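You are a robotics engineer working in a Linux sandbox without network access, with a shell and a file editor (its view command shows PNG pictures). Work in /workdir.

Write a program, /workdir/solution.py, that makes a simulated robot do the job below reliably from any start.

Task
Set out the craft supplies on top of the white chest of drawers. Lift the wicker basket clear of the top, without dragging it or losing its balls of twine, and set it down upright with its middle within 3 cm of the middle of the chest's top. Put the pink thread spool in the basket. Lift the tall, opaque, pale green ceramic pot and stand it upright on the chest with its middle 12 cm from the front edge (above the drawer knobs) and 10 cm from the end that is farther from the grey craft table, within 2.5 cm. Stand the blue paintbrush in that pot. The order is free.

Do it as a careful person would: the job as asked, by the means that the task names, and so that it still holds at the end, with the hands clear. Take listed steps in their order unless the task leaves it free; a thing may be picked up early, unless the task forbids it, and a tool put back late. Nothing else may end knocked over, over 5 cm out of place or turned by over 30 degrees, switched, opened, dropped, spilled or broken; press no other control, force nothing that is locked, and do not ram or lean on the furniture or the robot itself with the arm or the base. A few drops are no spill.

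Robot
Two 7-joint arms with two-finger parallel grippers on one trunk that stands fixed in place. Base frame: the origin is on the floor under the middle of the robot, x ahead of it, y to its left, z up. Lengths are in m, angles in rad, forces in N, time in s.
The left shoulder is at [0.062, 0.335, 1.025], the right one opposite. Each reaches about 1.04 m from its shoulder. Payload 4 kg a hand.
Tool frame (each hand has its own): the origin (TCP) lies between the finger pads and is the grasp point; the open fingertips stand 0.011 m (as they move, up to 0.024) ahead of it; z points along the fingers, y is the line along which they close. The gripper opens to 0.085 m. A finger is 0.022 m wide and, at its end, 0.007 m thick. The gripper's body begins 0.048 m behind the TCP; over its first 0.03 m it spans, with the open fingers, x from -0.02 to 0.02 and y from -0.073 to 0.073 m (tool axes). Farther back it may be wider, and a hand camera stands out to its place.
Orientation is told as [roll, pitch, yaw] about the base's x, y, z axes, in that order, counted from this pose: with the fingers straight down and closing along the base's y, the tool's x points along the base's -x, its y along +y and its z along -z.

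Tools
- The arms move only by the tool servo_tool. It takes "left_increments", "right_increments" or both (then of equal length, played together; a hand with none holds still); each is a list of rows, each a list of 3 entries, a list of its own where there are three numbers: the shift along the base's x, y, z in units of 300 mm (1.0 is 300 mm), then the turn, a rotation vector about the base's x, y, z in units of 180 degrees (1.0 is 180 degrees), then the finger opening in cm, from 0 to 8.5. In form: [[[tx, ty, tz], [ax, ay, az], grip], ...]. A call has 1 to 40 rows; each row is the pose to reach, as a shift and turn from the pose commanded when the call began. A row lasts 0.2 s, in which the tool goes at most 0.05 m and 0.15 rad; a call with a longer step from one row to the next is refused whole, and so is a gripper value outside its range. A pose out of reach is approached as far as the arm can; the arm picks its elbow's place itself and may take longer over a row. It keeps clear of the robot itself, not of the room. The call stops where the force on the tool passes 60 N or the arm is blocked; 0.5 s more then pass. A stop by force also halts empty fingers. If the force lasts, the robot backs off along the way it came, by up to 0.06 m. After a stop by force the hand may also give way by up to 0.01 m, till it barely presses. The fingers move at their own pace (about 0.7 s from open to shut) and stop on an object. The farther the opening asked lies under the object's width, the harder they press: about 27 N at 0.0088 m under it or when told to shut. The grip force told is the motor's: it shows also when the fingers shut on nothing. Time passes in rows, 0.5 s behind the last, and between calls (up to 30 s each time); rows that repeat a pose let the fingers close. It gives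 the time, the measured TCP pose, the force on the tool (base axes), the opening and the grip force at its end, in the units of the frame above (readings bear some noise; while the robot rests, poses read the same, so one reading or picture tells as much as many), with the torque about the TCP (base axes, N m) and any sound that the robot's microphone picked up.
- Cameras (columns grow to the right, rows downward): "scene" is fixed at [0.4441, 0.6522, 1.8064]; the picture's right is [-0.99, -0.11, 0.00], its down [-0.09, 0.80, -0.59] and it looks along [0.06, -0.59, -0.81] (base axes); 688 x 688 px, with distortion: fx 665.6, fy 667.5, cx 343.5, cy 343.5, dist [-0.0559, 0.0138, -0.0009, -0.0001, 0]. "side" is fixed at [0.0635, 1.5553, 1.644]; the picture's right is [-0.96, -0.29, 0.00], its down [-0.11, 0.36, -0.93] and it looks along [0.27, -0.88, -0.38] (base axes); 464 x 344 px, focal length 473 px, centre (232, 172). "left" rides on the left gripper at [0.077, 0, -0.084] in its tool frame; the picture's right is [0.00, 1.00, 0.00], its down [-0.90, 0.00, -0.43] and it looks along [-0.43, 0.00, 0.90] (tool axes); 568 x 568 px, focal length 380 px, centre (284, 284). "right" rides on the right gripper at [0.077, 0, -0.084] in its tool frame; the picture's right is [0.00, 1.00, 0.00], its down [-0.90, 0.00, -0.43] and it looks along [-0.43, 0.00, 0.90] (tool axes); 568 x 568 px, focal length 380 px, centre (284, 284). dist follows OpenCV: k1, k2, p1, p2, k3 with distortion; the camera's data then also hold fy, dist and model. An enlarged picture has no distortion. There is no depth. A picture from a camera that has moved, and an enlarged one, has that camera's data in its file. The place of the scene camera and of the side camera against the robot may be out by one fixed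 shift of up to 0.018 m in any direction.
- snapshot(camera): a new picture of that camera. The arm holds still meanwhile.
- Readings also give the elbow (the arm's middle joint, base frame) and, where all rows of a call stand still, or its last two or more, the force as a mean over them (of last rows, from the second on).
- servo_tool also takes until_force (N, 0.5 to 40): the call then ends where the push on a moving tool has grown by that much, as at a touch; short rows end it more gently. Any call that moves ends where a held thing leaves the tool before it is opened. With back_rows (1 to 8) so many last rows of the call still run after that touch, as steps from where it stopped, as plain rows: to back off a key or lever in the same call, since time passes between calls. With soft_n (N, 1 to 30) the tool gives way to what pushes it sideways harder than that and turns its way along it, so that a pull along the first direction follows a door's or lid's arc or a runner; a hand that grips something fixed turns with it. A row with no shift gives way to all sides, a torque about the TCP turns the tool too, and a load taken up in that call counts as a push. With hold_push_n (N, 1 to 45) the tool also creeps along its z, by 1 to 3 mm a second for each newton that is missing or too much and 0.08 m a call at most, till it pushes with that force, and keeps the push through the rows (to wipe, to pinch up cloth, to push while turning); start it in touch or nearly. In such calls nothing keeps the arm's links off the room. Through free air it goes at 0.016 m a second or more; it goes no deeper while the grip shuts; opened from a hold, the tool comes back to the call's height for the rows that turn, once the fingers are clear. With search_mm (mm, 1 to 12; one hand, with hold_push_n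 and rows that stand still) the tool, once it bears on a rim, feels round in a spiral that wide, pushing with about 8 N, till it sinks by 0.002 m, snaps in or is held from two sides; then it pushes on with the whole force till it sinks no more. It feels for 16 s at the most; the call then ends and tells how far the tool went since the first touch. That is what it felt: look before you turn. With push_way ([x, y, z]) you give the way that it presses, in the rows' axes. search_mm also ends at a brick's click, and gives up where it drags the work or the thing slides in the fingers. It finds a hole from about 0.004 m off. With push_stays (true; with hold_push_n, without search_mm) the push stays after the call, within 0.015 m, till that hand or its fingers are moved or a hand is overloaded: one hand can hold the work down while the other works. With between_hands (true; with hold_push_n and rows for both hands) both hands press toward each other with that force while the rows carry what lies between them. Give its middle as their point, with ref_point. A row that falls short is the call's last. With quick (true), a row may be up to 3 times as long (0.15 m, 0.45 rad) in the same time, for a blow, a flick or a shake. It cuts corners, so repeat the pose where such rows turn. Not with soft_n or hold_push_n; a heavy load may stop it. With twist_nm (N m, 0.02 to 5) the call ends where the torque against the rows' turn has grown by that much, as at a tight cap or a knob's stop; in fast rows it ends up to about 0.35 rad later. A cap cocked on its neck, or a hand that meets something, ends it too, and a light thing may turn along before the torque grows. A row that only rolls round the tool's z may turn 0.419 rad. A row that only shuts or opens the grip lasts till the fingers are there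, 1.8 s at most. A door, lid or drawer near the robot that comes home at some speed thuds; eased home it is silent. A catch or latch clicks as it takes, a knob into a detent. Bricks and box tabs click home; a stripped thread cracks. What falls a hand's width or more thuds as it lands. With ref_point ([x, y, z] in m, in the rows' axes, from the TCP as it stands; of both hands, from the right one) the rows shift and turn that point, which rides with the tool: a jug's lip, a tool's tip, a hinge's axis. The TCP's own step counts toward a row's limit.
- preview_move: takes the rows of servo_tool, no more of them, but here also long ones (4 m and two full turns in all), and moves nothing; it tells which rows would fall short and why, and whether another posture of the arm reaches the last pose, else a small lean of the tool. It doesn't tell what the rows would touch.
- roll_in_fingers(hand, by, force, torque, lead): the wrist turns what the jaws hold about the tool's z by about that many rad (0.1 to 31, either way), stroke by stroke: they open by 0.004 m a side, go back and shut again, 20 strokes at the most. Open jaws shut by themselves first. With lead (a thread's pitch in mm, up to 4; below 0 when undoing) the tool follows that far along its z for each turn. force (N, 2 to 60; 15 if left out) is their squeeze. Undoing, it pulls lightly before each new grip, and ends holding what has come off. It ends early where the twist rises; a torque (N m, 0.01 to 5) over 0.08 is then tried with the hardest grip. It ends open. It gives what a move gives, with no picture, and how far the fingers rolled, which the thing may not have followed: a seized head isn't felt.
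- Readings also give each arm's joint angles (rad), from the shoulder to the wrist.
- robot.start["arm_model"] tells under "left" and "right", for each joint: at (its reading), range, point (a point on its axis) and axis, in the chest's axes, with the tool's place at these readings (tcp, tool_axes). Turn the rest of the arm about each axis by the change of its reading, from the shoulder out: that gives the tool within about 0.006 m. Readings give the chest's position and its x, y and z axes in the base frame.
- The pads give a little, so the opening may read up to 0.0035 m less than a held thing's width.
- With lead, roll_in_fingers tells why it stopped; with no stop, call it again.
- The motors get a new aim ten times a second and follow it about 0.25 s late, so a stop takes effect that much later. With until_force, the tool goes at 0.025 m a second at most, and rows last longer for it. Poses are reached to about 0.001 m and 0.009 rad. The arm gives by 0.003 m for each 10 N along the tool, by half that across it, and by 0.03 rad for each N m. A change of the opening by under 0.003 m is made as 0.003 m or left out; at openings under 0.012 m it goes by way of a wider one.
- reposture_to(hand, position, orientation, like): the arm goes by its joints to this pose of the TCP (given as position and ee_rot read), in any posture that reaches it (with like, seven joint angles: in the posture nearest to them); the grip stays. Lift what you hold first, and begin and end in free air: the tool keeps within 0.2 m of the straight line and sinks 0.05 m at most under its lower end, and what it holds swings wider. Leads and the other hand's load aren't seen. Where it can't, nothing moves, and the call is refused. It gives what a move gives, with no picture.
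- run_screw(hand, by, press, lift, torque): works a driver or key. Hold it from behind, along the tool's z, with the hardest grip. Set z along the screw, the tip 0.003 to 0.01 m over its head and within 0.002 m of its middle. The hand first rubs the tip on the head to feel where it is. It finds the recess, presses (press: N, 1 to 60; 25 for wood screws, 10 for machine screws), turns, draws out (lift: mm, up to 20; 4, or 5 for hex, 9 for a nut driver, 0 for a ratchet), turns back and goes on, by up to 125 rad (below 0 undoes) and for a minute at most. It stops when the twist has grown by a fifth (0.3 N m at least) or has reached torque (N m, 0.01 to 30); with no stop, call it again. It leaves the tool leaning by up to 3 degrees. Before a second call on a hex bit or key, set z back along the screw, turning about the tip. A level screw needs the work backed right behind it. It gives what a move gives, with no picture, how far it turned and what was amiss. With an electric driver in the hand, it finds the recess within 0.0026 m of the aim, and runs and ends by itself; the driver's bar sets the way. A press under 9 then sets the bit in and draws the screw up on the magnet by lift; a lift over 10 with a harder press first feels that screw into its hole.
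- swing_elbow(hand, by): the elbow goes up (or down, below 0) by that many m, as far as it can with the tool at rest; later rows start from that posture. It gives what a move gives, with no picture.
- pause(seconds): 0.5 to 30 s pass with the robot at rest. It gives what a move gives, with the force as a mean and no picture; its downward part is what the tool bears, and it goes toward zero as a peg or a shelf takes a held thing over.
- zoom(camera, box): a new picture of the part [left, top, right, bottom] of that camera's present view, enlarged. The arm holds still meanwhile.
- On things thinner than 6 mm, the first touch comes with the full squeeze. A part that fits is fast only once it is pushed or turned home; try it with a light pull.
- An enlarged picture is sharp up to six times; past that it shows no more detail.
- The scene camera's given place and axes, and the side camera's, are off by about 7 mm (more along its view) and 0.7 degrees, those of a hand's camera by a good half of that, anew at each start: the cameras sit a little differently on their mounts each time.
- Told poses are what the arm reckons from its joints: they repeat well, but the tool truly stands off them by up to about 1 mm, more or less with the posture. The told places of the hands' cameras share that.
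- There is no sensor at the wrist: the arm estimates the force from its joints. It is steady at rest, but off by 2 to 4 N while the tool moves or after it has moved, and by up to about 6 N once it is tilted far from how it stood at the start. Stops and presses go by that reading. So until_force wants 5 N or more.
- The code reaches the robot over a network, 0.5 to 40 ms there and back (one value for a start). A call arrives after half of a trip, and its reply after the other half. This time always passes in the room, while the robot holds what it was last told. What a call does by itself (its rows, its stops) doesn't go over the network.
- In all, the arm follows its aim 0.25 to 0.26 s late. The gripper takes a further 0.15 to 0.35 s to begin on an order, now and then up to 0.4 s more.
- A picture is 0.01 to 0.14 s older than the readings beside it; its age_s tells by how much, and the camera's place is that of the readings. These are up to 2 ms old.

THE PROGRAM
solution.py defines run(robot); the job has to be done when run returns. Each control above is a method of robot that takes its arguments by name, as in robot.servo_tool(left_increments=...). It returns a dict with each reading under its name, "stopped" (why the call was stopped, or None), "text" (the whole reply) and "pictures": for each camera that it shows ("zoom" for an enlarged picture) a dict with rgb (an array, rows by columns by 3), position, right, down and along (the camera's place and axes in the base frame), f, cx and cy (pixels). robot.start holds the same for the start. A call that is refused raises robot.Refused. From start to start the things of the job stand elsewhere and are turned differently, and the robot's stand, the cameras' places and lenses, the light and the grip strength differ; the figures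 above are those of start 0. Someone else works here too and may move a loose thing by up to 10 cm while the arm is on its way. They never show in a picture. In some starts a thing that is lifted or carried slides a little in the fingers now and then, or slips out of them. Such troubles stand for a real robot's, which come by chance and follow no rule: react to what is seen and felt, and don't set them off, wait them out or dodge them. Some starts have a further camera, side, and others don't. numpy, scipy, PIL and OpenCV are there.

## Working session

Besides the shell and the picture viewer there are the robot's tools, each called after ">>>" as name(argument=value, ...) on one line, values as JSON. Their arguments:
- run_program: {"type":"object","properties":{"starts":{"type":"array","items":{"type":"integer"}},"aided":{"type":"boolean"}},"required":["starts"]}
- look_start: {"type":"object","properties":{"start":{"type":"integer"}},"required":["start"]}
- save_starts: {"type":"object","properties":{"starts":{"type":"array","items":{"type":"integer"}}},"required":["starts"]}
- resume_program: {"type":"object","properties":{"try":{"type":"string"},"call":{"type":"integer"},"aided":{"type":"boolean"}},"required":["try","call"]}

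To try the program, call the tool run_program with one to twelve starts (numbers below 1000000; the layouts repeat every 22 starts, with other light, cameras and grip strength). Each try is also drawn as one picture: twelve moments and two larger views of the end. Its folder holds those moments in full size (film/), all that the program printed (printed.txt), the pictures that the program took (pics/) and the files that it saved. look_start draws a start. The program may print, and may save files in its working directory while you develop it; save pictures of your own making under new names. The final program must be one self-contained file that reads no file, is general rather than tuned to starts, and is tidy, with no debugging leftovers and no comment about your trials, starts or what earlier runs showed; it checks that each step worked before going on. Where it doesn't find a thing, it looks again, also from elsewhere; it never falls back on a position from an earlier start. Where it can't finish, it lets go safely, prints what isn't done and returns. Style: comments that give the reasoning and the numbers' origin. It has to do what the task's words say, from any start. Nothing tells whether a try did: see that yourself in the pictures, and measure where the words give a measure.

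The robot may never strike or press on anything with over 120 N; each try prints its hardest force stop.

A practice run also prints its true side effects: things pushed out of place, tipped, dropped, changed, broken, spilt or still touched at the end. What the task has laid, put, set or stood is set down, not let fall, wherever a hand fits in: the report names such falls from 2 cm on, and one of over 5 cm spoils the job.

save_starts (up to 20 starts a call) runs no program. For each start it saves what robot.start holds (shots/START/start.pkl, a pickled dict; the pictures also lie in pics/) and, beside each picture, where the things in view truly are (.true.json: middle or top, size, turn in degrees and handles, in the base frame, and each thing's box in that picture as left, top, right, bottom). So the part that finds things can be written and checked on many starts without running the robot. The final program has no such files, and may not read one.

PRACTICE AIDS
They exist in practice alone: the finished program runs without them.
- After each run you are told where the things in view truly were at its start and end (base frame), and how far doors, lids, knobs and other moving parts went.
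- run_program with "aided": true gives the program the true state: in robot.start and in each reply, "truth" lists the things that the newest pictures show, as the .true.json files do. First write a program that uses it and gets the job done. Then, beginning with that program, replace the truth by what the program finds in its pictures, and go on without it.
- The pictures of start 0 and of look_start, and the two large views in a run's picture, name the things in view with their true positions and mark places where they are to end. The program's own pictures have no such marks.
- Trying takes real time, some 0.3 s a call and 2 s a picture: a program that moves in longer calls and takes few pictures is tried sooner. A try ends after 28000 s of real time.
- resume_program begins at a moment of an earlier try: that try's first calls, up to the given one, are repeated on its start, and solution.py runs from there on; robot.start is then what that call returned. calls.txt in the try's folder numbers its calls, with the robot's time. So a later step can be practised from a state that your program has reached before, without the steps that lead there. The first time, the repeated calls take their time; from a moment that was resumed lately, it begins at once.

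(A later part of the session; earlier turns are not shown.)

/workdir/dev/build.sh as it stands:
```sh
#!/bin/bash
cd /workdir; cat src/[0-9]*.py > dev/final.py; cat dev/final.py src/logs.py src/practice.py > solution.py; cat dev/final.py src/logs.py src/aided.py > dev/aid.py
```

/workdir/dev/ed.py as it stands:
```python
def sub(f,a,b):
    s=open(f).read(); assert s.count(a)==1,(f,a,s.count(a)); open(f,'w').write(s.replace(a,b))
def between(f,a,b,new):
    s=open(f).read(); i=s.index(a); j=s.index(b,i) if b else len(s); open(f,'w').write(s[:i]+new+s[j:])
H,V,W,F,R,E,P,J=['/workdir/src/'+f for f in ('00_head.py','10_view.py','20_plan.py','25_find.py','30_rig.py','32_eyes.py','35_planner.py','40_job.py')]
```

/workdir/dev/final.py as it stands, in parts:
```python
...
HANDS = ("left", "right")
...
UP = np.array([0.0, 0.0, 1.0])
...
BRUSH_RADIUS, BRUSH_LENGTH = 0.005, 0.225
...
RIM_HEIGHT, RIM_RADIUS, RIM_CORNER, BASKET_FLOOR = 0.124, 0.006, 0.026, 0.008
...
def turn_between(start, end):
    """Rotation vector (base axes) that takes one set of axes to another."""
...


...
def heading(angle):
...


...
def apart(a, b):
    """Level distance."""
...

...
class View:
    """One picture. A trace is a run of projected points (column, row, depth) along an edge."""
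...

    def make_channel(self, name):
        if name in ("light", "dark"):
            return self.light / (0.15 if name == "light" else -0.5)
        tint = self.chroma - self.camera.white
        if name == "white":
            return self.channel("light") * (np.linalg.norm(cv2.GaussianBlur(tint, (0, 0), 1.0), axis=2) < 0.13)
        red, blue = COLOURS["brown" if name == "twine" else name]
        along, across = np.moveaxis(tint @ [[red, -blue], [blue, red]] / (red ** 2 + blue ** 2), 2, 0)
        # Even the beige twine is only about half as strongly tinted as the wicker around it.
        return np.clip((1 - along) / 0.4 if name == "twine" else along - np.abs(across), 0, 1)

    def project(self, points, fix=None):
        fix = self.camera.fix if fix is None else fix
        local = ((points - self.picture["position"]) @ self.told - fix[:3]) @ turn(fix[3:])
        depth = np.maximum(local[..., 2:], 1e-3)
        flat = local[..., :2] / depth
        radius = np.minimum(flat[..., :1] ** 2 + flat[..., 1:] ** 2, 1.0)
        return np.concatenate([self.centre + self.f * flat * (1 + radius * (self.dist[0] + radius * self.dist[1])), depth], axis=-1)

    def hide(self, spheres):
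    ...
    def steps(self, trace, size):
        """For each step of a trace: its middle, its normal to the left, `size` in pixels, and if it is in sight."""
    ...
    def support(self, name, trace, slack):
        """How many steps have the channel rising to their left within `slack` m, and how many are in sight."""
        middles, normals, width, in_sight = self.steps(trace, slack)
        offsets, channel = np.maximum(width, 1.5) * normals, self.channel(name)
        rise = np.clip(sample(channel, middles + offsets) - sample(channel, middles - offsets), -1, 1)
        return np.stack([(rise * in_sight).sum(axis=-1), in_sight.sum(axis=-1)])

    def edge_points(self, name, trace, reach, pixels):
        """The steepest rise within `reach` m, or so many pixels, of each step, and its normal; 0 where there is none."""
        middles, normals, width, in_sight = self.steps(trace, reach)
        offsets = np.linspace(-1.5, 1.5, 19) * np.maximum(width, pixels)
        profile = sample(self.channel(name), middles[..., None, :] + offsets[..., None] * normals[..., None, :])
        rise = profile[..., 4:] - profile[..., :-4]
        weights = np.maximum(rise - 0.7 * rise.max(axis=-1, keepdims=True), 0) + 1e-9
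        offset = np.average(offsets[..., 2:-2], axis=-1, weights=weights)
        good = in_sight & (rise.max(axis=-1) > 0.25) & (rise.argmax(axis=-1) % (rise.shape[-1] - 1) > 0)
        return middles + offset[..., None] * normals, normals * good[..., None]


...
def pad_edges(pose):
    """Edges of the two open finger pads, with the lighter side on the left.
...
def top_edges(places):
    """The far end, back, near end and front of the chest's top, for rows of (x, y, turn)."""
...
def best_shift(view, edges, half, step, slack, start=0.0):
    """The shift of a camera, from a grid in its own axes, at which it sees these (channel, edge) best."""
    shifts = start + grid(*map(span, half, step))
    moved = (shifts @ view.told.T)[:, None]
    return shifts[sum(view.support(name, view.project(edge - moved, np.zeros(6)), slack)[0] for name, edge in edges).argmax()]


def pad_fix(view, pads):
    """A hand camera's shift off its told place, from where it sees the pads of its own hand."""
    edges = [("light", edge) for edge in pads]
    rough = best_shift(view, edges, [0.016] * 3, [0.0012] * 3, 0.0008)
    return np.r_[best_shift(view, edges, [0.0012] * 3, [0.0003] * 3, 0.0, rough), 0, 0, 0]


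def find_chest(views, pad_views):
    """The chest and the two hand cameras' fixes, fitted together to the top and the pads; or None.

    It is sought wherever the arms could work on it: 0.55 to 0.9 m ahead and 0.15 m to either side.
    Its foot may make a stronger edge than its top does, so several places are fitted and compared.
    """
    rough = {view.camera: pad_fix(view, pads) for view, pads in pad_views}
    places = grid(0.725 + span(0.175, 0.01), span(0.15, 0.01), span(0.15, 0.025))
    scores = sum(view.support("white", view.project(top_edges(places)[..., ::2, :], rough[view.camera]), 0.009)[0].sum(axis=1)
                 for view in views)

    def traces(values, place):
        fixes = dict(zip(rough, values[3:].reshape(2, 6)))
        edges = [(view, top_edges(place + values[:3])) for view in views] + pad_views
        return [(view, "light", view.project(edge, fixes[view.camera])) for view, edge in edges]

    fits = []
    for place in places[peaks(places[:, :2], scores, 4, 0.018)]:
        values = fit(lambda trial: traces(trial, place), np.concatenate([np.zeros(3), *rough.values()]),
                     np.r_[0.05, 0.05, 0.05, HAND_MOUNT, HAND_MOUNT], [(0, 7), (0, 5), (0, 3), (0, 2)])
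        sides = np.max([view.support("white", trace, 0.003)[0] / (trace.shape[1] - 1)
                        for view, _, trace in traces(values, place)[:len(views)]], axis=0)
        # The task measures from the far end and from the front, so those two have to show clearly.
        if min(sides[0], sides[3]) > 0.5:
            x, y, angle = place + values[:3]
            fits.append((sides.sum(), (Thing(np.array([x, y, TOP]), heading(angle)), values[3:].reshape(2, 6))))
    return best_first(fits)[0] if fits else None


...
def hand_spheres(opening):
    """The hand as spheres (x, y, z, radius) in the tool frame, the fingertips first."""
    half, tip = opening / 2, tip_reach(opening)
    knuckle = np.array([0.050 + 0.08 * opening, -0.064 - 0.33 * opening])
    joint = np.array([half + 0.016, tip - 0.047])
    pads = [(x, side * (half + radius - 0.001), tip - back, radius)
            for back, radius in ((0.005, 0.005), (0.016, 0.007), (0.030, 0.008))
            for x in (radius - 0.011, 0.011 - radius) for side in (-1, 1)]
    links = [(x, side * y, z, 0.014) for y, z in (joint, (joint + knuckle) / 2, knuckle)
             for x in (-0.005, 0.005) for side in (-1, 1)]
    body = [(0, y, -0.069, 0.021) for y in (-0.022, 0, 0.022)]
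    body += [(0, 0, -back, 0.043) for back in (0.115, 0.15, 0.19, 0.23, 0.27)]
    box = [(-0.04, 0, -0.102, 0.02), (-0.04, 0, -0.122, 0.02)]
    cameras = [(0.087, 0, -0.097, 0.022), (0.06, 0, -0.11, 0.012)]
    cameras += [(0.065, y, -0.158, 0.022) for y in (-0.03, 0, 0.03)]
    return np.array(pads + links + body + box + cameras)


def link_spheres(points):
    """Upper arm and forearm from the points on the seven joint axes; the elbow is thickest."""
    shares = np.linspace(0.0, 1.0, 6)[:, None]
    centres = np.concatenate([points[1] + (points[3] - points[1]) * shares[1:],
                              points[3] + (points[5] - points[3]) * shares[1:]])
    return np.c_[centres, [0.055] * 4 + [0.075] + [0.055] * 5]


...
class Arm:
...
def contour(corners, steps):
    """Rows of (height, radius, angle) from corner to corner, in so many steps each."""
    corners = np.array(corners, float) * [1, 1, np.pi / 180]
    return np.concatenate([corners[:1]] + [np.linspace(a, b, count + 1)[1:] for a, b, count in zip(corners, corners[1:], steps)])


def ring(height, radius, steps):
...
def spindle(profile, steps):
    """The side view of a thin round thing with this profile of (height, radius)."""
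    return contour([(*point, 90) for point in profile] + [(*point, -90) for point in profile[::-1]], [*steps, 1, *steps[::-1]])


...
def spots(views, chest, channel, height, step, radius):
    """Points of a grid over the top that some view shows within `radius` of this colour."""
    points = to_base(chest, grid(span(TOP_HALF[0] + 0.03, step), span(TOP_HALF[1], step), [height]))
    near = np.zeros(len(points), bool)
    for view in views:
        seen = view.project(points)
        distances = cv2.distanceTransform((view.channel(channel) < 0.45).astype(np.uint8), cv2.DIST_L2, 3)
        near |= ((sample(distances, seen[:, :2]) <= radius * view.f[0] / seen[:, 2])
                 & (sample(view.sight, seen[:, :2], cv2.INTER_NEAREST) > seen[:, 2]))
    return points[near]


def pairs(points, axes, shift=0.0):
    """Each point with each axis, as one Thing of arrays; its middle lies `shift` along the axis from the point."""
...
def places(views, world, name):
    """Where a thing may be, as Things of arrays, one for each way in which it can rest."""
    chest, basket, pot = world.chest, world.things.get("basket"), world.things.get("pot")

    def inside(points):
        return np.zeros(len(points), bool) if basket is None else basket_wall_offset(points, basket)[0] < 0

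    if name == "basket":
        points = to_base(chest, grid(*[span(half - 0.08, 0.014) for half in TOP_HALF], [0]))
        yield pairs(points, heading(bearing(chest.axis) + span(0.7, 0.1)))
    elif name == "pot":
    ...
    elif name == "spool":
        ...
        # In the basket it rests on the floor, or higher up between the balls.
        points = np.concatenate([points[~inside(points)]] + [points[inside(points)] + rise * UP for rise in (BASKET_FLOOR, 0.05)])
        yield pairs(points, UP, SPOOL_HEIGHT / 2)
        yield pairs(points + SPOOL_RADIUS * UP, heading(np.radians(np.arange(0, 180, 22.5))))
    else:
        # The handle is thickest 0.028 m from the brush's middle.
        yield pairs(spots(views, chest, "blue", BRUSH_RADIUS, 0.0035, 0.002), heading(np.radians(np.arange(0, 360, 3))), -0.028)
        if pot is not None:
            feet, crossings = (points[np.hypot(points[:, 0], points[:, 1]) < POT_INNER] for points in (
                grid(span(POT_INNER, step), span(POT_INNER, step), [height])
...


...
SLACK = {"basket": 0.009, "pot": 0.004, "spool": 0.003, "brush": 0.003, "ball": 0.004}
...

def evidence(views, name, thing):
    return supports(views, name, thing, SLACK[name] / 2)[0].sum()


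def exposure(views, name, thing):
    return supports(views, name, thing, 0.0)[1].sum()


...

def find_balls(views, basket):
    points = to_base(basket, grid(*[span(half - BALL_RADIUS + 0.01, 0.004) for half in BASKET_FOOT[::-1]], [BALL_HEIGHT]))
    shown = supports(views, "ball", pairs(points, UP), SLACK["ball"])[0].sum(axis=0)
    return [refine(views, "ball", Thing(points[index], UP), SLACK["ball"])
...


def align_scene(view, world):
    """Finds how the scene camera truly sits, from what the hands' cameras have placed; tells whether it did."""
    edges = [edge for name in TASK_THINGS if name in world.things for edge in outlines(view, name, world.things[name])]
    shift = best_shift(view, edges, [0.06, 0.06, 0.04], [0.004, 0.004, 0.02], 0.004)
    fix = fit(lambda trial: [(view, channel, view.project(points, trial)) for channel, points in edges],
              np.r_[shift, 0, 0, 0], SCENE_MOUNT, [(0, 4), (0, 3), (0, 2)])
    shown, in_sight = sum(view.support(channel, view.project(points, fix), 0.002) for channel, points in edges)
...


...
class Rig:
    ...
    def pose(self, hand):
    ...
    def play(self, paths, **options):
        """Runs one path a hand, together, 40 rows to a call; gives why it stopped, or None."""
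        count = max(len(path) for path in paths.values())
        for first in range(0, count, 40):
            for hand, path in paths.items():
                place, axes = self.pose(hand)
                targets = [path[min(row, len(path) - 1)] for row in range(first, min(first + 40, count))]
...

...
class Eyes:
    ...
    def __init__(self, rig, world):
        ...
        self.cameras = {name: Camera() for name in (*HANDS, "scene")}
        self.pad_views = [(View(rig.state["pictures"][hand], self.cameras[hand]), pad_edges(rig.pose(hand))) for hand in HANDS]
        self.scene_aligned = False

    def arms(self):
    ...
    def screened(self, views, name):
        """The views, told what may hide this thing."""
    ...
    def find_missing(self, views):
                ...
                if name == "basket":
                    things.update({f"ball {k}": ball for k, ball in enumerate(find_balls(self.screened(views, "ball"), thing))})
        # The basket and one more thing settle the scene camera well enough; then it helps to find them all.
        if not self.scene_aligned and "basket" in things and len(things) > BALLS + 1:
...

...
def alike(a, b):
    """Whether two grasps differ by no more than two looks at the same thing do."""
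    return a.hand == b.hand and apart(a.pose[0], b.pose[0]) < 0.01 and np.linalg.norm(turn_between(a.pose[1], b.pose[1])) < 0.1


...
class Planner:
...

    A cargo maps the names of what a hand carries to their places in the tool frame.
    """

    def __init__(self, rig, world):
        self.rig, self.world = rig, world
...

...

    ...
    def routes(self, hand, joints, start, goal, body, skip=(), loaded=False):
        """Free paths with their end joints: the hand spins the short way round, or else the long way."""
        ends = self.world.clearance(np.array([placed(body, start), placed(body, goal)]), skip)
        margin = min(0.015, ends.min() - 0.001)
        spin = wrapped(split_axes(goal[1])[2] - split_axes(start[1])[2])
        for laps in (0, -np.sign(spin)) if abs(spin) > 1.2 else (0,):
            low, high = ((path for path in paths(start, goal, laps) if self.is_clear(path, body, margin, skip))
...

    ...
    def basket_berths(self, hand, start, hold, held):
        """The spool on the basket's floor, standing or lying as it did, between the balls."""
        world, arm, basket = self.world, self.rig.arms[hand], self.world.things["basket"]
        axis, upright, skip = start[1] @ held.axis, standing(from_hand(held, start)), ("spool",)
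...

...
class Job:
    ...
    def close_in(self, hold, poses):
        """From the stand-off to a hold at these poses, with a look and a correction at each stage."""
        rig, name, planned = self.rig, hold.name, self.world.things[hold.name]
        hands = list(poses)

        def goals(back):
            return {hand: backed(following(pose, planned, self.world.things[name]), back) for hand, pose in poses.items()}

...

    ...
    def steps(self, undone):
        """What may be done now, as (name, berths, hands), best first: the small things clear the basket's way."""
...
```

>>> run_program(starts=[111,112,113,114,115,116,117,118,119,120,121,122])

```text
start 111: the program ran to its end; ended at 307 s after 157 calls; force stops 0; side effects: none; picture: runs/028_start111/film.png
truly, at the start (base frame, m): wicker basket middle [0.84, 0.265, 0.925], turned -90.0 degrees; chest of drawers top top [0.76, 0.0, 0.86], turned -90.0 degrees; thread spool middle [0.571, 0.131, 0.881], turned -180.0 degrees; brush pot middle [0.613, 0.299, 0.915], turned 92.0 degrees; art brush middle [0.599, -0.295, 0.865], turned -89.0 degrees
truly, at the end (base frame, m): wicker basket middle [0.76, -0.003, 0.925], turned -90.0 degrees; chest of drawers top top [0.76, 0.0, 0.86], turned -90.0 degrees; thread spool middle [0.725, 0.011, 0.889], turned 136.0 degrees; brush pot middle [0.656, -0.301, 0.915], turned 46.0 degrees; art brush middle [0.669, -0.32, 0.963], turned -58.0 degrees
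truly, parts that move: top chest drawer slides from 0 (shut) to 343 (open) mm: 0 at the start, 0 to 0 on the way, 0 at the end; second chest drawer slides from 0 (shut) to 343 (open) mm: 0 at the start, 0 to 0 on the way, 0 at the end; wide daylight lamp switch turns from -14 (shut) to 14 (open) degrees: 14 at the start, 14 to 14 on the way, 14 at the end

start 112: the program ran to its end; ended at 274 s after 143 calls; force stops 0; side effects: none; picture: runs/028_start112/film.png
truly, at the start (base frame, m): wicker basket middle [0.79, 0.261, 0.925], turned -90.0 degrees; chest of drawers top top [0.71, 0.0, 0.86], turned -90.0 degrees; thread spool middle [0.536, 0.156, 0.881], turned 57.0 degrees; brush pot middle [0.566, 0.264, 0.915], turned -176.0 degrees; art brush middle [0.56, -0.176, 0.865], turned 177.0 degrees
truly, at the end (base frame, m): wicker basket middle [0.711, -0.004, 0.925], turned -90.0 degrees; chest of drawers top top [0.71, 0.0, 0.86], turned -90.0 degrees; thread spool middle [0.759, 0.112, 0.889], turned 109.0 degrees; brush pot middle [0.605, -0.303, 0.915], turned 135.0 degrees; art brush middle [0.616, -0.323, 0.964], turned -60.0 degrees
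truly, parts that move: top chest drawer slides from 0 (shut) to 343 (open) mm: 0 at the start, 0 to 0 on the way, 0 at the end; second chest drawer slides from 0 (shut) to 343 (open) mm: 0 at the start, 0 to 0 on the way, 0 at the end; wide daylight lamp switch turns from -14 (shut) to 14 (open) degrees: 14 at the start, 14 to 14 on the way, 14 at the end
Setback: the spool has been moved.

start 113: the program ran to its end; ended at 235 s after 130 calls; force stops 0; side effects: none; picture: runs/028_start113/film.png
truly, at the start (base frame, m): wicker basket middle [0.79, 0.234, 0.925], turned -90.0 degrees; chest of drawers top top [0.71, 0.0, 0.86], turned -90.0 degrees; thread spool middle [0.561, 0.235, 0.881], turned 63.0 degrees; brush pot middle [0.551, 0.345, 0.915], turned -173.0 degrees; art brush middle [0.561, -0.146, 0.865], turned -31.0 degrees
truly, at the end (base frame, m): wicker basket middle [0.711, -0.001, 0.925], turned -91.0 degrees; chest of drawers top top [0.71, 0.0, 0.86], turned -90.0 degrees; thread spool middle [0.767, 0.116, 0.889], turned 75.0 degrees; brush pot middle [0.604, -0.301, 0.915], turned 137.0 degrees; art brush middle [0.624, -0.312, 0.964], turned -29.0 degrees
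truly, parts that move: top chest drawer slides from 0 (shut) to 343 (open) mm: 0 at the start, 0 to 0 on the way, 0 at the end; second chest drawer slides from 0 (shut) to 343 (open) mm: 0 at the start, 0 to 0 on the way, 0 at the end; wide daylight lamp switch turns from -14 (shut) to 14 (open) degrees: 14 at the start, 14 to 14 on the way, 14 at the end

start 114: the program ran to its end; ended at 240 s after 130 calls; force stops 0; side effects: none; picture: runs/028_start114/film.png
truly, at the start (base frame, m): wicker basket middle [0.84, 0.242, 0.925], turned -90.0 degrees; chest of drawers top top [0.76, 0.0, 0.86], turned -90.0 degrees; thread spool middle [0.588, 0.217, 0.881], turned -68.0 degrees; brush pot middle [0.59, 0.329, 0.915], turned -125.0 degrees; art brush middle [0.648, -0.113, 0.865], turned -146.0 degrees
truly, at the end (base frame, m): wicker basket middle [0.76, -0.002, 0.925], turned -90.0 degrees; chest of drawers top top [0.76, 0.0, 0.86], turned -90.0 degrees; thread spool middle [0.828, 0.119, 0.889], turned -37.0 degrees; brush pot middle [0.655, -0.3, 0.915], turned -171.0 degrees; art brush middle [0.668, -0.319, 0.963], turned -61.0 degrees
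truly, parts that move: top chest drawer slides from 0 (shut) to 343 (open) mm: 0 at the start, 0 to 0 on the way, 0 at the end; second chest drawer slides from 0 (shut) to 343 (open) mm: 0 at the start, 0 to 0 on the way, 0 at the end; wide daylight lamp switch turns from -14 (shut) to 14 (open) degrees: 14 at the start, 14 to 14 on the way, 14 at the end

start 115: the program ran to its end; ended at 235 s after 130 calls; force stops 0; side effects: none; picture: runs/028_start115/film.png
truly, at the start (base frame, m): wicker basket middle [0.79, 0.251, 0.925], turned -90.0 degrees; chest of drawers top top [0.71, 0.0, 0.86], turned -90.0 degrees; thread spool middle [0.623, 0.24, 0.881], turned 170.0 degrees; brush pot middle [0.547, 0.306, 0.915], turned -3.0 degrees; art brush middle [0.526, -0.091, 0.865], turned 60.0 degrees
truly, at the end (base frame, m): wicker basket middle [0.711, -0.001, 0.925], turned -90.0 degrees; chest of drawers top top [0.71, 0.0, 0.86], turned -90.0 degrees; thread spool middle [0.67, 0.022, 0.889], turned -144.0 degrees; brush pot middle [0.605, -0.301, 0.915], turned -48.0 degrees; art brush middle [0.628, -0.299, 0.963], turned -3.0 degrees
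truly, parts that move: top chest drawer slides from 0 (shut) to 343 (open) mm: 0 at the start, 0 to 0 on the way, 0 at the end; second chest drawer slides from 0 (shut) to 343 (open) mm: 0 at the start, 0 to 0 on the way, 0 at the end; wide daylight lamp switch turns from -14 (shut) to 14 (open) degrees: 14 at the start, 14 to 14 on the way, 14 at the end

start 116: the program ran to its end; ended at 286 s after 162 calls; force stops 0; side effects: none; picture: runs/028_start116/film.png
truly, at the start (base frame, m): wicker basket middle [0.74, 0.172, 0.925], turned -90.0 degrees; chest of drawers top top [0.66, 0.0, 0.86], turned -90.0 degrees; thread spool middle [0.466, 0.059, 0.881], turned 175.0 degrees; brush pot middle [0.564, 0.288, 0.915], turned -1.0 degrees; art brush middle [0.644, -0.146, 0.865], turned -74.0 degrees; ball of twine middle [0.7, 0.272, 0.903], turned -90.0 degrees; ball of twine middle [0.7, 0.112, 0.903], turned -10.0 degrees
truly, at the end (base frame, m): wicker basket middle [0.659, 0.0, 0.925], turned -90.0 degrees; chest of drawers top top [0.66, 0.0, 0.86], turned -90.0 degrees; thread spool middle [0.713, 0.107, 0.889], turned -96.0 degrees; brush pot middle [0.556, -0.302, 0.915], turned -45.0 degrees; art brush middle [0.568, -0.321, 0.964], turned -61.0 degrees
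truly, parts that move: top chest drawer slides from 0 (shut) to 343 (open) mm: 0 at the start, 0 to 0 on the way, 0 at the end; second chest drawer slides from 0 (shut) to 343 (open) mm: 0 at the start, 0 to 0 on the way, 0 at the end; wide daylight lamp switch turns from -14 (shut) to 14 (open) degrees: 14 at the start, 14 to 14 on the way, 14 at the end
Setback: the spool has been moved.
Setback: the pot has slid down in the fingers.

start 117: the program ran to its end; ended at 285 s after 148 calls; force stops 0; side effects: none; picture: runs/028_start117/film.png
truly, at the start (base frame, m): wicker basket middle [0.84, 0.16, 0.925], turned -90.0 degrees; chest of drawers top top [0.76, 0.0, 0.86], turned -90.0 degrees; thread spool middle [0.571, 0.005, 0.881], turned 68.0 degrees; brush pot middle [0.591, 0.294, 0.915], turned -19.0 degrees; art brush middle [0.603, -0.209, 0.865], turned 170.0 degrees
truly, at the end (base frame, m): wicker basket middle [0.762, -0.002, 0.925], turned -90.0 degrees; chest of drawers top top [0.76, 0.0, 0.86], turned -90.0 degrees; thread spool middle [0.801, 0.118, 0.889], turned 96.0 degrees; brush pot middle [0.658, -0.299, 0.915], turned -64.0 degrees; art brush middle [0.657, -0.322, 0.963], turned -89.0 degrees
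truly, parts that move: top chest drawer slides from 0 (shut) to 343 (open) mm: 0 at the start, 0 to 0 on the way, 0 at the end; second chest drawer slides from 0 (shut) to 343 (open) mm: 0 at the start, 0 to 0 on the way, 0 at the end; wide daylight lamp switch turns from -14 (shut) to 14 (open) degrees: 14 at the start, 14 to 14 on the way, 14 at the end
Setback: the brush has been moved.

start 118: the program ran to its end; ended at 245 s after 129 calls; force stops 0; side effects: none; picture: runs/028_start118/film.png
truly, at the start (base frame, m): wicker basket middle [0.79, 0.171, 0.925], turned -90.0 degrees; chest of drawers top top [0.71, 0.0, 0.86], turned -90.0 degrees; thread spool middle [0.55, 0.082, 0.881], turned 82.0 degrees; brush pot middle [0.566, 0.313, 0.915], turned -127.0 degrees; art brush middle [0.553, -0.205, 0.865], turned -18.0 degrees
truly, at the end (base frame, m): wicker basket middle [0.711, 0.0, 0.925], turned -90.0 degrees; chest of drawers top top [0.71, 0.0, 0.86], turned -90.0 degrees; thread spool middle [0.755, 0.093, 0.882], turned 134.0 degrees; brush pot middle [0.605, -0.301, 0.915], turned -172.0 degrees; art brush middle [0.618, -0.32, 0.964], turned -59.0 degrees
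truly, parts that move: top chest drawer slides from 0 (shut) to 343 (open) mm: 0 at the start, 0 to 0 on the way, 0 at the end; second chest drawer slides from 0 (shut) to 343 (open) mm: 0 at the start, 0 to 0 on the way, 0 at the end; wide daylight lamp switch turns from -14 (shut) to 14 (open) degrees: 14 at the start, 14 to 14 on the way, 14 at the end
Setback: the left hand has no hold on the spool.

start 119: the program ran to its end; ended at 238 s after 130 calls; force stops 0; side effects: none; picture: runs/028_start119/film.png
truly, at the start (base frame, m): wicker basket middle [0.84, 0.263, 0.925], turned -90.0 degrees; chest of drawers top top [0.76, 0.0, 0.86], turned -90.0 degrees; thread spool middle [0.557, 0.206, 0.881], turned 67.0 degrees; brush pot middle [0.591, 0.306, 0.915], turned -167.0 degrees; art brush middle [0.602, 0.03, 0.865], turned -31.0 degrees
truly, at the end (base frame, m): wicker basket middle [0.76, -0.001, 0.925], turned -90.0 degrees; chest of drawers top top [0.76, 0.0, 0.86], turned -90.0 degrees; thread spool middle [0.725, 0.016, 0.889], turned 18.0 degrees; brush pot middle [0.655, -0.297, 0.915], turned 153.0 degrees; art brush middle [0.676, -0.308, 0.963], turned -31.0 degrees
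truly, parts that move: top chest drawer slides from 0 (shut) to 343 (open) mm: 0 at the start, 0 to 0 on the way, 0 at the end; second chest drawer slides from 0 (shut) to 343 (open) mm: 0 at the start, 0 to 0 on the way, 0 at the end; wide daylight lamp switch turns from -14 (shut) to 14 (open) degrees: 14 at the start, 14 to 14 on the way, 14 at the end

start 120: the program ran to its end; ended at 248 s after 133 calls; force stops 0; side effects: none; picture: runs/028_start120/film.png
truly, at the start (base frame, m): wicker basket middle [0.79, 0.24, 0.925], turned -90.0 degrees; chest of drawers top top [0.71, 0.0, 0.86], turned -90.0 degrees; thread spool middle [0.531, 0.0, 0.881], turned -162.0 degrees; brush pot middle [0.595, 0.361, 0.915], turned -180.0 degrees; art brush middle [0.553, -0.172, 0.865], turned 165.0 degrees; sanding block middle [0.38, 0.57, 0.775], turned 0.0 degrees; wooden plaque middle [0.32, 0.74, 0.764], turned -90.0 degrees
truly, at the end (base frame, m): wicker basket middle [0.711, -0.002, 0.925], turned -90.0 degrees; chest of drawers top top [0.71, 0.0, 0.86], turned -90.0 degrees; thread spool middle [0.777, 0.116, 0.889], turned -117.0 degrees; brush pot middle [0.607, -0.302, 0.915], turned 136.0 degrees; art brush middle [0.619, -0.321, 0.963], turned -63.0 degrees
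truly, parts that move: top chest drawer slides from 0 (shut) to 343 (open) mm: 0 at the start, 0 to 0 on the way, 0 at the end; second chest drawer slides from 0 (shut) to 343 (open) mm: 0 at the start, 0 to 0 on the way, 0 at the end; wide daylight lamp switch turns from -14 (shut) to 14 (open) degrees: 14 at the start, 14 to 14 on the way, 14 at the end

start 121: the program ran to its end; ended at 242 s after 131 calls; force stops 0; side effects: none; picture: runs/028_start121/film.png
truly, at the start (base frame, m): wicker basket middle [0.79, 0.265, 0.925], turned -90.0 degrees; chest of drawers top top [0.71, 0.0, 0.86], turned -90.0 degrees; thread spool middle [0.497, 0.234, 0.881], turned -176.0 degrees; brush pot middle [0.585, 0.336, 0.915], turned 133.0 degrees; art brush middle [0.575, -0.128, 0.865], turned -46.0 degrees
truly, at the end (base frame, m): wicker basket middle [0.711, 0.003, 0.925], turned -90.0 degrees; chest of drawers top top [0.71, 0.0, 0.86], turned -90.0 degrees; thread spool middle [0.78, 0.12, 0.889], turned -128.0 degrees; brush pot middle [0.606, -0.3, 0.915], turned 86.0 degrees; art brush middle [0.617, -0.32, 0.963], turned -61.0 degrees
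truly, parts that move: top chest drawer slides from 0 (shut) to 343 (open) mm: 0 at the start, 0 to 0 on the way, 0 at the end; second chest drawer slides from 0 (shut) to 343 (open) mm: 0 at the start, 0 to 0 on the way, 0 at the end; wide daylight lamp switch turns from -14 (shut) to 14 (open) degrees: 14 at the start, 14 to 14 on the way, 14 at the end

start 122: the program ran to its end; ended at 265 s after 143 calls; force stops 0; side effects: none; picture: runs/028_start122/film.png
truly, at the start (base frame, m): wicker basket middle [0.79, 0.272, 0.925], turned -90.0 degrees; chest of drawers top top [0.71, 0.0, 0.86], turned -90.0 degrees; thread spool middle [0.519, 0.238, 0.881], turned 98.0 degrees; brush pot middle [0.614, 0.346, 0.915], turned 89.0 degrees; art brush middle [0.573, -0.191, 0.865], turned 162.0 degrees
truly, at the end (base frame, m): wicker basket middle [0.711, 0.0, 0.925], turned -90.0 degrees; chest of drawers top top [0.71, 0.0, 0.86], turned -90.0 degrees; thread spool middle [0.767, 0.112, 0.889], turned 143.0 degrees; brush pot middle [0.606, -0.302, 0.915], turned 44.0 degrees; art brush middle [0.617, -0.322, 0.963], turned -60.0 degrees
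truly, parts that move: top chest drawer slides from 0 (shut) to 343 (open) mm: 0 at the start, 0 to 0 on the way, 0 at the end; second chest drawer slides from 0 (shut) to 343 (open) mm: 0 at the start, 0 to 0 on the way, 0 at the end; wide daylight lamp switch turns from -14 (shut) to 14 (open) degrees: 14 at the start, 14 to 14 on the way, 14 at the end
Setback: the spool has been moved.
```

```bash
cd /workdir; grep "spool\|SETB" runs/028_start118/log.txt | cut -c1-190 | head -14; cat runs/028_start118/printed.txt; ls runs/028_start118; grep -h "grip spool" runs/0[12]*/log.txt | sed 's/.*\[(//; s/,.*//' | sort | uniq -c
```

```text
   see#4 spool [0.5528 0.0814 0.8815] [0. 0. 1.] 0.45/1.00 0.62/1.00 0.1s
[28.6] grasp spool left [ -8.7998 -32.8415 -15.    ] 0.055 basket_berths
   see#7 spool [0.551  0.0816 0.8815] [0. 0. 1.] 0.41/1.00 0.67/1.00 0.3s
   see#9 spool [0.551  0.0816 0.8815] [0. 0. 1.] 0.32/1.00 0.62/1.00 0.2s
   see#11 spool [0.5506 0.0817 0.8815] [0. 0. 1.] 0.32/1.00 0.18/0.42 0.3s
[53.6] grip spool [(0.0271, array([0.5453, 0.0833, 0.8993]))]
[54.7] berth spool [0.1416 0.2857 0.0473] [ 23.8739 -23.9331  44.9291] 27 top 0.186 0.007
[61.0] berth spool [0.1416 0.2857 0.0473] [ 23.8739 -23.9331  44.9291] 3 top 0.186 0.007
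[68.6] SETBACK the left hand has no hold on the spool stopped in row 16 (left hand): the held thing left the tool; the commanded pose 
   see#15 spool [0.8359 0.2654 0.882 ] [0.64 0.77 0.  ] 0.40/1.00 0.29/1.00 0.00/0.00 0.4s
   see#33 spool [0.8358 0.2661 0.882 ] [0.65 0.76 0.  ] 0.38/1.00 0.33/1.00 0.00/0.00 0.4s
   see#45 spool [0.836  0.2654 0.882 ] [0.66 0.75 0.  ] 0.39/1.00 0.28/1.00 0.00/0.00 0.5s
   see#57 spool [0.758  0.0922 0.882 ] [0.7  0.71 0.  ] 0.52/1.00 0.40/1.00 0.00/0.00 0.4s
Setback: the left hand has no hold on the spool.
calls.txt
film
film.png
log.txt
pics
printed.txt
record2.pkl
solution.py
     26 0.0165
      1 0.0166
     15 0.0168
      2 0.0266
      3 0.0268
      2 0.0269
     11 0.0271
     44 0.0272
     24 0.0273
     12 0.0274
     13 0.0275
     26 0.0276
      3 0.0277
      2 0.0278
      1 0.0485
```

View /workdir/runs/028_start118/film.png

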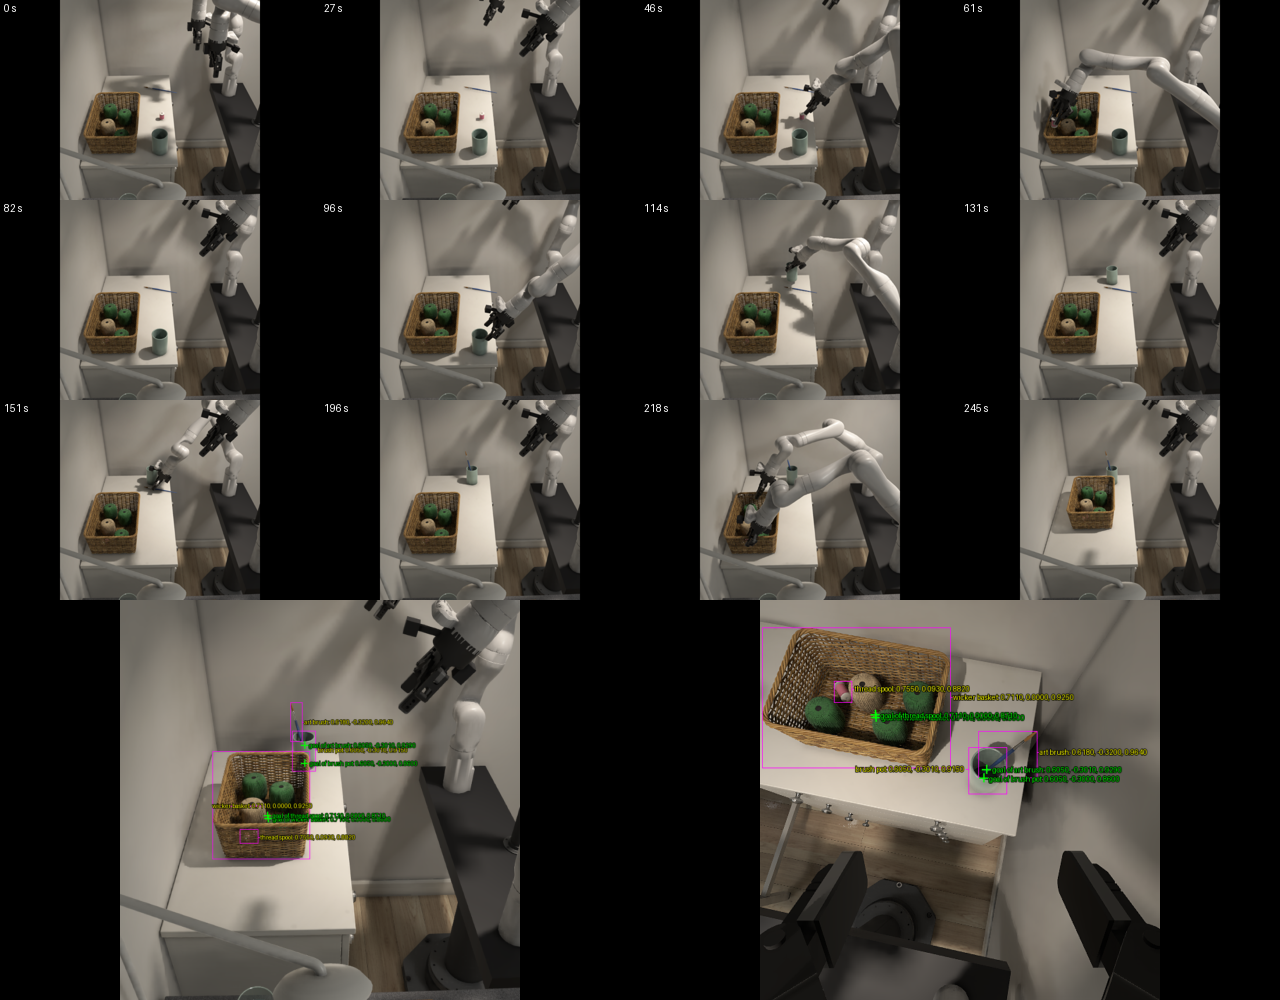

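```bash
cd /workdir; cp dev/final.py /tmp/before.py; python3 - <<'E'
import sys; sys.path.insert(0,'dev')
from ed import *
s=open(H).read()
open(H,'w').write('''"""Sets out the craft supplies on the white chest of drawers.

The chest and the things are found by fitting their known shapes to the edges in the pictures.
The work then goes in rounds: look at everything, do one step that is still open, look again.
That look is the check of the step, and also the way back in after a slip or after someone has
moved a thing. The usual order is spool, pot, brush, basket. Everything is set down by touch.
"""
'''+s)
sub(V,'''    def make_channel(self, name):
''','''    def make_channel(self, name):
        # The faintest edge that matters is a step of 15 %, and a hole is at least 40 % darker than
        # what is round it. White has a tint of less than the palest colour's 0.14.
''')
sub(V,'''        """The steepest rise within `reach` m, or so many pixels, of each step, and its normal; 0 where there is none."""
''','''        """The steepest rise within `reach` m, or so many pixels, of each step, and its normal.

        The normal is 0 where there is no edge: less than a quarter of a full rise, or none inside the reach.
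        """
''')
sub(V,'''        middles, normals, width, in_sight = self.steps(trace, slack)
''','''        middles, normals, width, in_sight = self.steps(trace, slack)
        # An edge is blurred over about 1.5 pixels to either side.
''')
sub(V,'''        return np.concatenate([self.centre + self.f * flat * (1 + radius * (self.dist[0] + radius * self.dist[1])), depth], axis=-1)
''','''        stretch = 1 + radius * (self.dist[0] + radius * self.dist[1])
        return np.concatenate([self.centre + self.f * flat * stretch, depth], axis=-1)
''')
sub(V,'''    """A hand camera's shift off its told place, from where it sees the pads of its own hand."""
''','''    """A hand camera's shift off its told place, from where it sees the pads of its own hand.

    It is sought over four times the told 0.004 m, first coarsely and then to about a pixel.
    """
''')
sub(V,'''    scores = sum(view.support("white", view.project(top_edges(places)[..., ::2, :], rough[view.camera]), 0.009)[0].sum(axis=1)
                 for view in views)
''','''    tried = top_edges(places)[..., ::2, :]
    scores = sum(view.support("white", view.project(tried, rough[view.camera]), 0.009)[0].sum(axis=1) for view in views)
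''')
sub(W,'''    """The hand as spheres (x, y, z, radius) in the tool frame, the fingertips first."""
''','''    """The hand as spheres (x, y, z, radius) in the tool frame, the fingertips first.

    The pads and the palm follow the gripper's data; the rest is measured on the hand.
    """
''')
sub(W,'''    """Upper arm and forearm from the points on the seven joint axes; the elbow is thickest."""
''','''    """Upper arm and forearm from the points on the seven joint axes: 0.11 m thick, the elbow 0.15 m."""
''')
sub(F,'''    """Rows of (height, radius, angle) from corner to corner, in so many steps each."""
    corners = np.array(corners, float) * [1, 1, np.pi / 180]
    return np.concatenate([corners[:1]] + [np.linspace(a, b, count + 1)[1:] for a, b, count in zip(corners, corners[1:], steps)])
''','''    """Rows of (height, radius, angle) from corner to corner, in so many steps each."""
    corners = np.array(corners, float) * [1, 1, np.pi / 180]
    sides = [np.linspace(a, b, count + 1)[1:] for a, b, count in zip(corners, corners[1:], steps)]
    return np.concatenate([corners[:1], *sides])
''')
sub(F,'''    return contour([(*point, 90) for point in profile] + [(*point, -90) for point in profile[::-1]], [*steps, 1, *steps[::-1]])
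''','''    corners = [(*point, 90) for point in profile] + [(*point, -90) for point in profile[::-1]]
    return contour(corners, [*steps, 1, *steps[::-1]])
''')
sub(F,'''    """Points of a grid over the top that some view shows within `radius` of this colour."""
''','''    """Points of a grid over the top that some view shows within `radius` of this colour, at about half its strength."""
''')
sub(F,'''    """Where a thing may be, as Things of arrays, one for each way in which it can rest."""
''','''    """Where a thing may be, as Things of arrays, one for each way in which it can rest.

    The grids are so fine that one of the places has all edges within about the thing's SLACK.
    """
''')
sub(F,'''        points = np.concatenate([points[~inside(points)]] + [points[inside(points)] + rise * UP for rise in (BASKET_FLOOR, 0.05)])
''','''        within = inside(points)
        points = np.concatenate([points[~within]] + [points[within] + rise * UP for rise in (BASKET_FLOOR, 0.05)])
''')
sub(F,'''        yield pairs(spots(views, chest, "blue", BRUSH_RADIUS, 0.0035, 0.002), heading(np.radians(np.arange(0, 360, 3))), -0.028)
        if pot is not None:
''','''        points = spots(views, chest, "blue", BRUSH_RADIUS, 0.0035, 0.002)
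        yield pairs(points, heading(np.radians(np.arange(0, 360, 3))), -0.028)
        # In the pot it runs from any point of the floor through any point of the mouth.
        if pot is not None:
''')
sub(F,'''def evidence(views, name, thing):
''','''def evidence(views, name, thing):
    """The share of a thing's edges that shows at this place, all views added up."""
''')
sub(F,'''def exposure(views, name, thing):
''','''def exposure(views, name, thing):
    """The share of a thing's edges that nothing hides at this place, all views added up."""
''')
sub(F,'''def find_balls(views, basket):
''','''def find_balls(views, basket):
    """The balls of twine, which the spool and the hand have to pass between; they can hardly overlap."""
''')
sub(F,'''    """Finds how the scene camera truly sits, from what the hands' cameras have placed; tells whether it did."""
''','''    """Finds how the scene camera truly sits, from what the hands' cameras have placed; tells whether it did.

    Its told errors add up to about 0.06 m across the picture at the chest's distance.
    """
''')
sub(E,'''                    things.update({f"ball {k}": ball for k, ball in enumerate(find_balls(self.screened(views, "ball"), thing))})
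''','''                    balls = find_balls(self.screened(views, "ball"), thing)
                    things.update({f"ball {k}": ball for k, ball in enumerate(balls)})
''')
sub(E,'''        self.pad_views = [(View(rig.state["pictures"][hand], self.cameras[hand]), pad_edges(rig.pose(hand))) for hand in HANDS]
''','''        self.pad_views = [(View(rig.state["pictures"][hand], self.cameras[hand]), pad_edges(rig.pose(hand)))
                          for hand in HANDS]
''')
sub(R,'''        """Runs one path a hand, together, 40 rows to a call; gives why it stopped, or None."""
''','''        """Runs one path a hand, together, 40 rows to a call; gives why it stopped, or None.

        The rows' units are 0.3 m, half a turn and cm.
        """
''')
sub(P,'''    A cargo maps the names of what a hand carries to their places in the tool frame.
''','''    A cargo maps the names of what a hand carries to their places in the tool frame.
    Options are ranked by their worth, which is a gap in m. The small factors bring other wishes,
    such as a short way or little turning, to a few mm, so they decide only where the gaps are alike.
''')
sub(P,'''        """Free paths with their end joints: the hand spins the short way round, or else the long way."""
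''','''        """Free paths with their end joints: the hand spins the short way round, or else the long way.

        They keep 0.015 m off all else, twice what a look from afar may be off, or as much as their ends do.
        """
''')
sub(P,'''        """The spool on the basket's floor, standing or lying as it did, between the balls."""
''','''        """The spool on the basket's floor, standing or lying as it did, 0.012 m clear of the balls and the wall."""
''')
sub(J,'''        """From the stand-off to a hold at these poses, with a look and a correction at each stage."""
''','''        """From the stand-off to a hold at these poses, with a look and a correction at each stage.

        The last part is too short to make up more than 0.008 m, about the room beside each finger.
        """
''')
E
bash dev/build.sh; awk 'length>125{print FILENAME": "FNR": "length}' dev/final.py; diff <(python3 -c "
import ast,sys
def strip(p):
    t=ast.parse(open(p).read())
    for n in ast.walk(t):
        if isinstance(n,(ast.Module,ast.FunctionDef,ast.ClassDef)) and ast.get_docstring(n): n.body=n.body[1:] or [ast.Pass()]
    return ast.unparse(t)
print(strip('/tmp/before.py'))") <(python3 -c "
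import ast,sys
def strip(p):
    t=ast.parse(open(p).read())
    for n in ast.walk(t):
        if isinstance(n,(ast.Module,ast.FunctionDef,ast.ClassDef)) and ast.get_docstring(n): n.body=n.body[1:] or [ast.Pass()]
    return ast.unparse(t)
print(strip('dev/final.py'))") | cut -c1-170; grep -n "open(\|pickle\|import \|print(" dev/final.py; grep -niE "start[s ]?[0-9]|trial|\brun[s]? |earlier|debug|todo\b" dev/final.py | cut -c1-150
```

```text
dev/final.py: 357: 126
dev/final.py: 1024: 127
161c161,162
<         return np.concatenate([self.centre + self.f * flat * (1 + radius * (self.dist[0] + radius * self.dist[1])), depth], axis=-1)
---
>         stretch = 1 + radius * (self.dist[0] + radius * self.dist[1])
>         return np.concatenate([self.centre + self.f * flat * stretch, depth], axis=-1)
252c253,254
<     scores = sum((view.support('white', view.project(top_edges(places)[..., ::2, :], rough[view.camera]), 0.009)[0].sum(axis=1) for view in views))
---
>     tried = top_edges(places)[..., ::2, :]
>     scores = sum((view.support('white', view.project(tried, rough[view.camera]), 0.009)[0].sum(axis=1) for view in views))
414c416,417
<     return np.concatenate([corners[:1]] + [np.linspace(a, b, count + 1)[1:] for a, b, count in zip(corners, corners[1:], steps)])
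---
>     sides = [np.linspace(a, b, count + 1)[1:] for a, b, count in zip(corners, corners[1:], steps)]
>     return np.concatenate([corners[:1], *sides])
420c423,424
<     return contour([(*point, 90) for point in profile] + [(*point, -90) for point in profile[::-1]], [*steps, 1, *steps[::-1]])
---
>     corners = [(*point, 90) for point in profile] + [(*point, -90) for point in profile[::-1]]
>     return contour(corners, [*steps, 1, *steps[::-1]])
484c488,489
<         points = np.concatenate([points[~inside(points)]] + [points[inside(points)] + rise * UP for rise in (BASKET_FLOOR, 0.05)])
---
>         within = inside(points)
>         points = np.concatenate([points[~within]] + [points[within] + rise * UP for rise in (BASKET_FLOOR, 0.05)])
488c493,494
<         yield pairs(spots(views, chest, 'blue', BRUSH_RADIUS, 0.0035, 0.002), heading(np.radians(np.arange(0, 360, 3))), -0.028)
---
>         points = spots(views, chest, 'blue', BRUSH_RADIUS, 0.0035, 0.002)
>         yield pairs(points, heading(np.radians(np.arange(0, 360, 3))), -0.028)
652c658,659
<                     things.update({f'ball {k}': ball for k, ball in enumerate(find_balls(self.screened(views, 'ball'), thing))})
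---
>                     balls = find_balls(self.screened(views, 'ball'), thing)
>                     things.update({f'ball {k}': ball for k, ball in enumerate(balls)})
8:import contextlib
9:import itertools
10:from collections import Counter, namedtuple
12:import cv2
13:import numpy as np
14:from scipy.optimize import least_squares
15:from scipy.spatial.transform import Rotation
1748:                print(f"Setback: {setback}.")
1756:        print("Not done: the " + ", the ".join(undone) + ".")
188:    """One picture. A trace is a run of projected points (column, row, depth) along an edge."""
250:        run = np.diff(trace[..., :2], axis=-2)
315:        def misses(trial):
317:                                   for (_, _, trace), (points, normals) in zip(traces(trial * spread), edges)] + [trial])
388:        values = fit(lambda trial: traces(trial, place), np.concatenate([np.zeros(3), *rough.values()]),
615:# and angle from the side that faces the camera. Each runs anticlockwise round its channel.
722:        # In the pot it runs from any point of the floor through any point of the mouth.
800:    fix = fit(lambda trial: [(view, channel, view.project(points, trial)) for channel, points in edges],
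840:        """Runs one path a hand, together, 40 rows to a call; gives why it stopped, or None.
1108:    With a stagger, the line between the hands still runs through the basket's middle.
1230:        Each earlier try of a grasp counts as 0.004 m less, so one that keeps failing gives way.
1245:                    room -= 0.004 * sum(alike(grasp, earlier) for earlier in self.tried)
1584:        It may have slid down in the fingers by as much as it was lifted; if it bears earlier
1697:        todo = [name for name in undone if name in things]
1698:        if "spool" in todo and "basket" in things:
1700:        if "pot" in todo and ("brush" not in todo or plan.brush_can_follow()):
1702:        if "brush" in todo and "pot" not in undone:
1704:        if "brush" in todo:
1706:        if "pot" in todo:
1708:        if "basket" in todo:
1710:        if "spool" in todo:
1712:        if "pot" in things and any(name in todo and thing_distance(things["pot"].centre, name, things[name]) < 0.14
```

```bash
cd /workdir; sed -n '357p;1024p' dev/final.py; python3 - <<'E'
import sys; sys.path.insert(0,'dev')
from ed import *
sub(V,'''    return shifts[sum(view.support(name, view.project(edge - moved, np.zeros(6)), slack)[0] for name, edge in edges).argmax()]
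''','''    scores = sum(view.support(name, view.project(edge - moved, np.zeros(6)), slack)[0] for name, edge in edges)
    return shifts[scores.argmax()]
''')
sub(P,'''    return a.hand == b.hand and apart(a.pose[0], b.pose[0]) < 0.01 and np.linalg.norm(turn_between(a.pose[1], b.pose[1])) < 0.1
''','''    return (a.hand == b.hand and apart(a.pose[0], b.pose[0]) < 0.01
            and np.linalg.norm(turn_between(a.pose[1], b.pose[1])) < 0.1)
''')
sub(F,'Its told errors add up to about 0.06 m','Its told errors may add up to about 0.06 m')
E
bash dev/build.sh; cp dev/final.py solution.py; python3 -c "
import importlib.util as u
s=u.spec_from_file_location('s','solution.py'); m=u.module_from_spec(s); s.loader.exec_module(m); print(m.run)"; wc solution.py; tail -8 solution.py
```

```text
    return shifts[sum(view.support(name, view.project(edge - moved, np.zeros(6)), slack)[0] for name, edge in edges).argmax()]
    return a.hand == b.hand and apart(a.pose[0], b.pose[0]) < 0.01 and np.linalg.norm(turn_between(a.pose[1], b.pose[1])) < 0.1
<function run at 0x7f8afc939b20>
 1758 10722 87537 solution.py
                self.let_go()
        return undone


def run(robot):
    undone = Job(robot).work()
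    if undone:
        print("Not done: the " + ", the ".join(undone) + ".")
```

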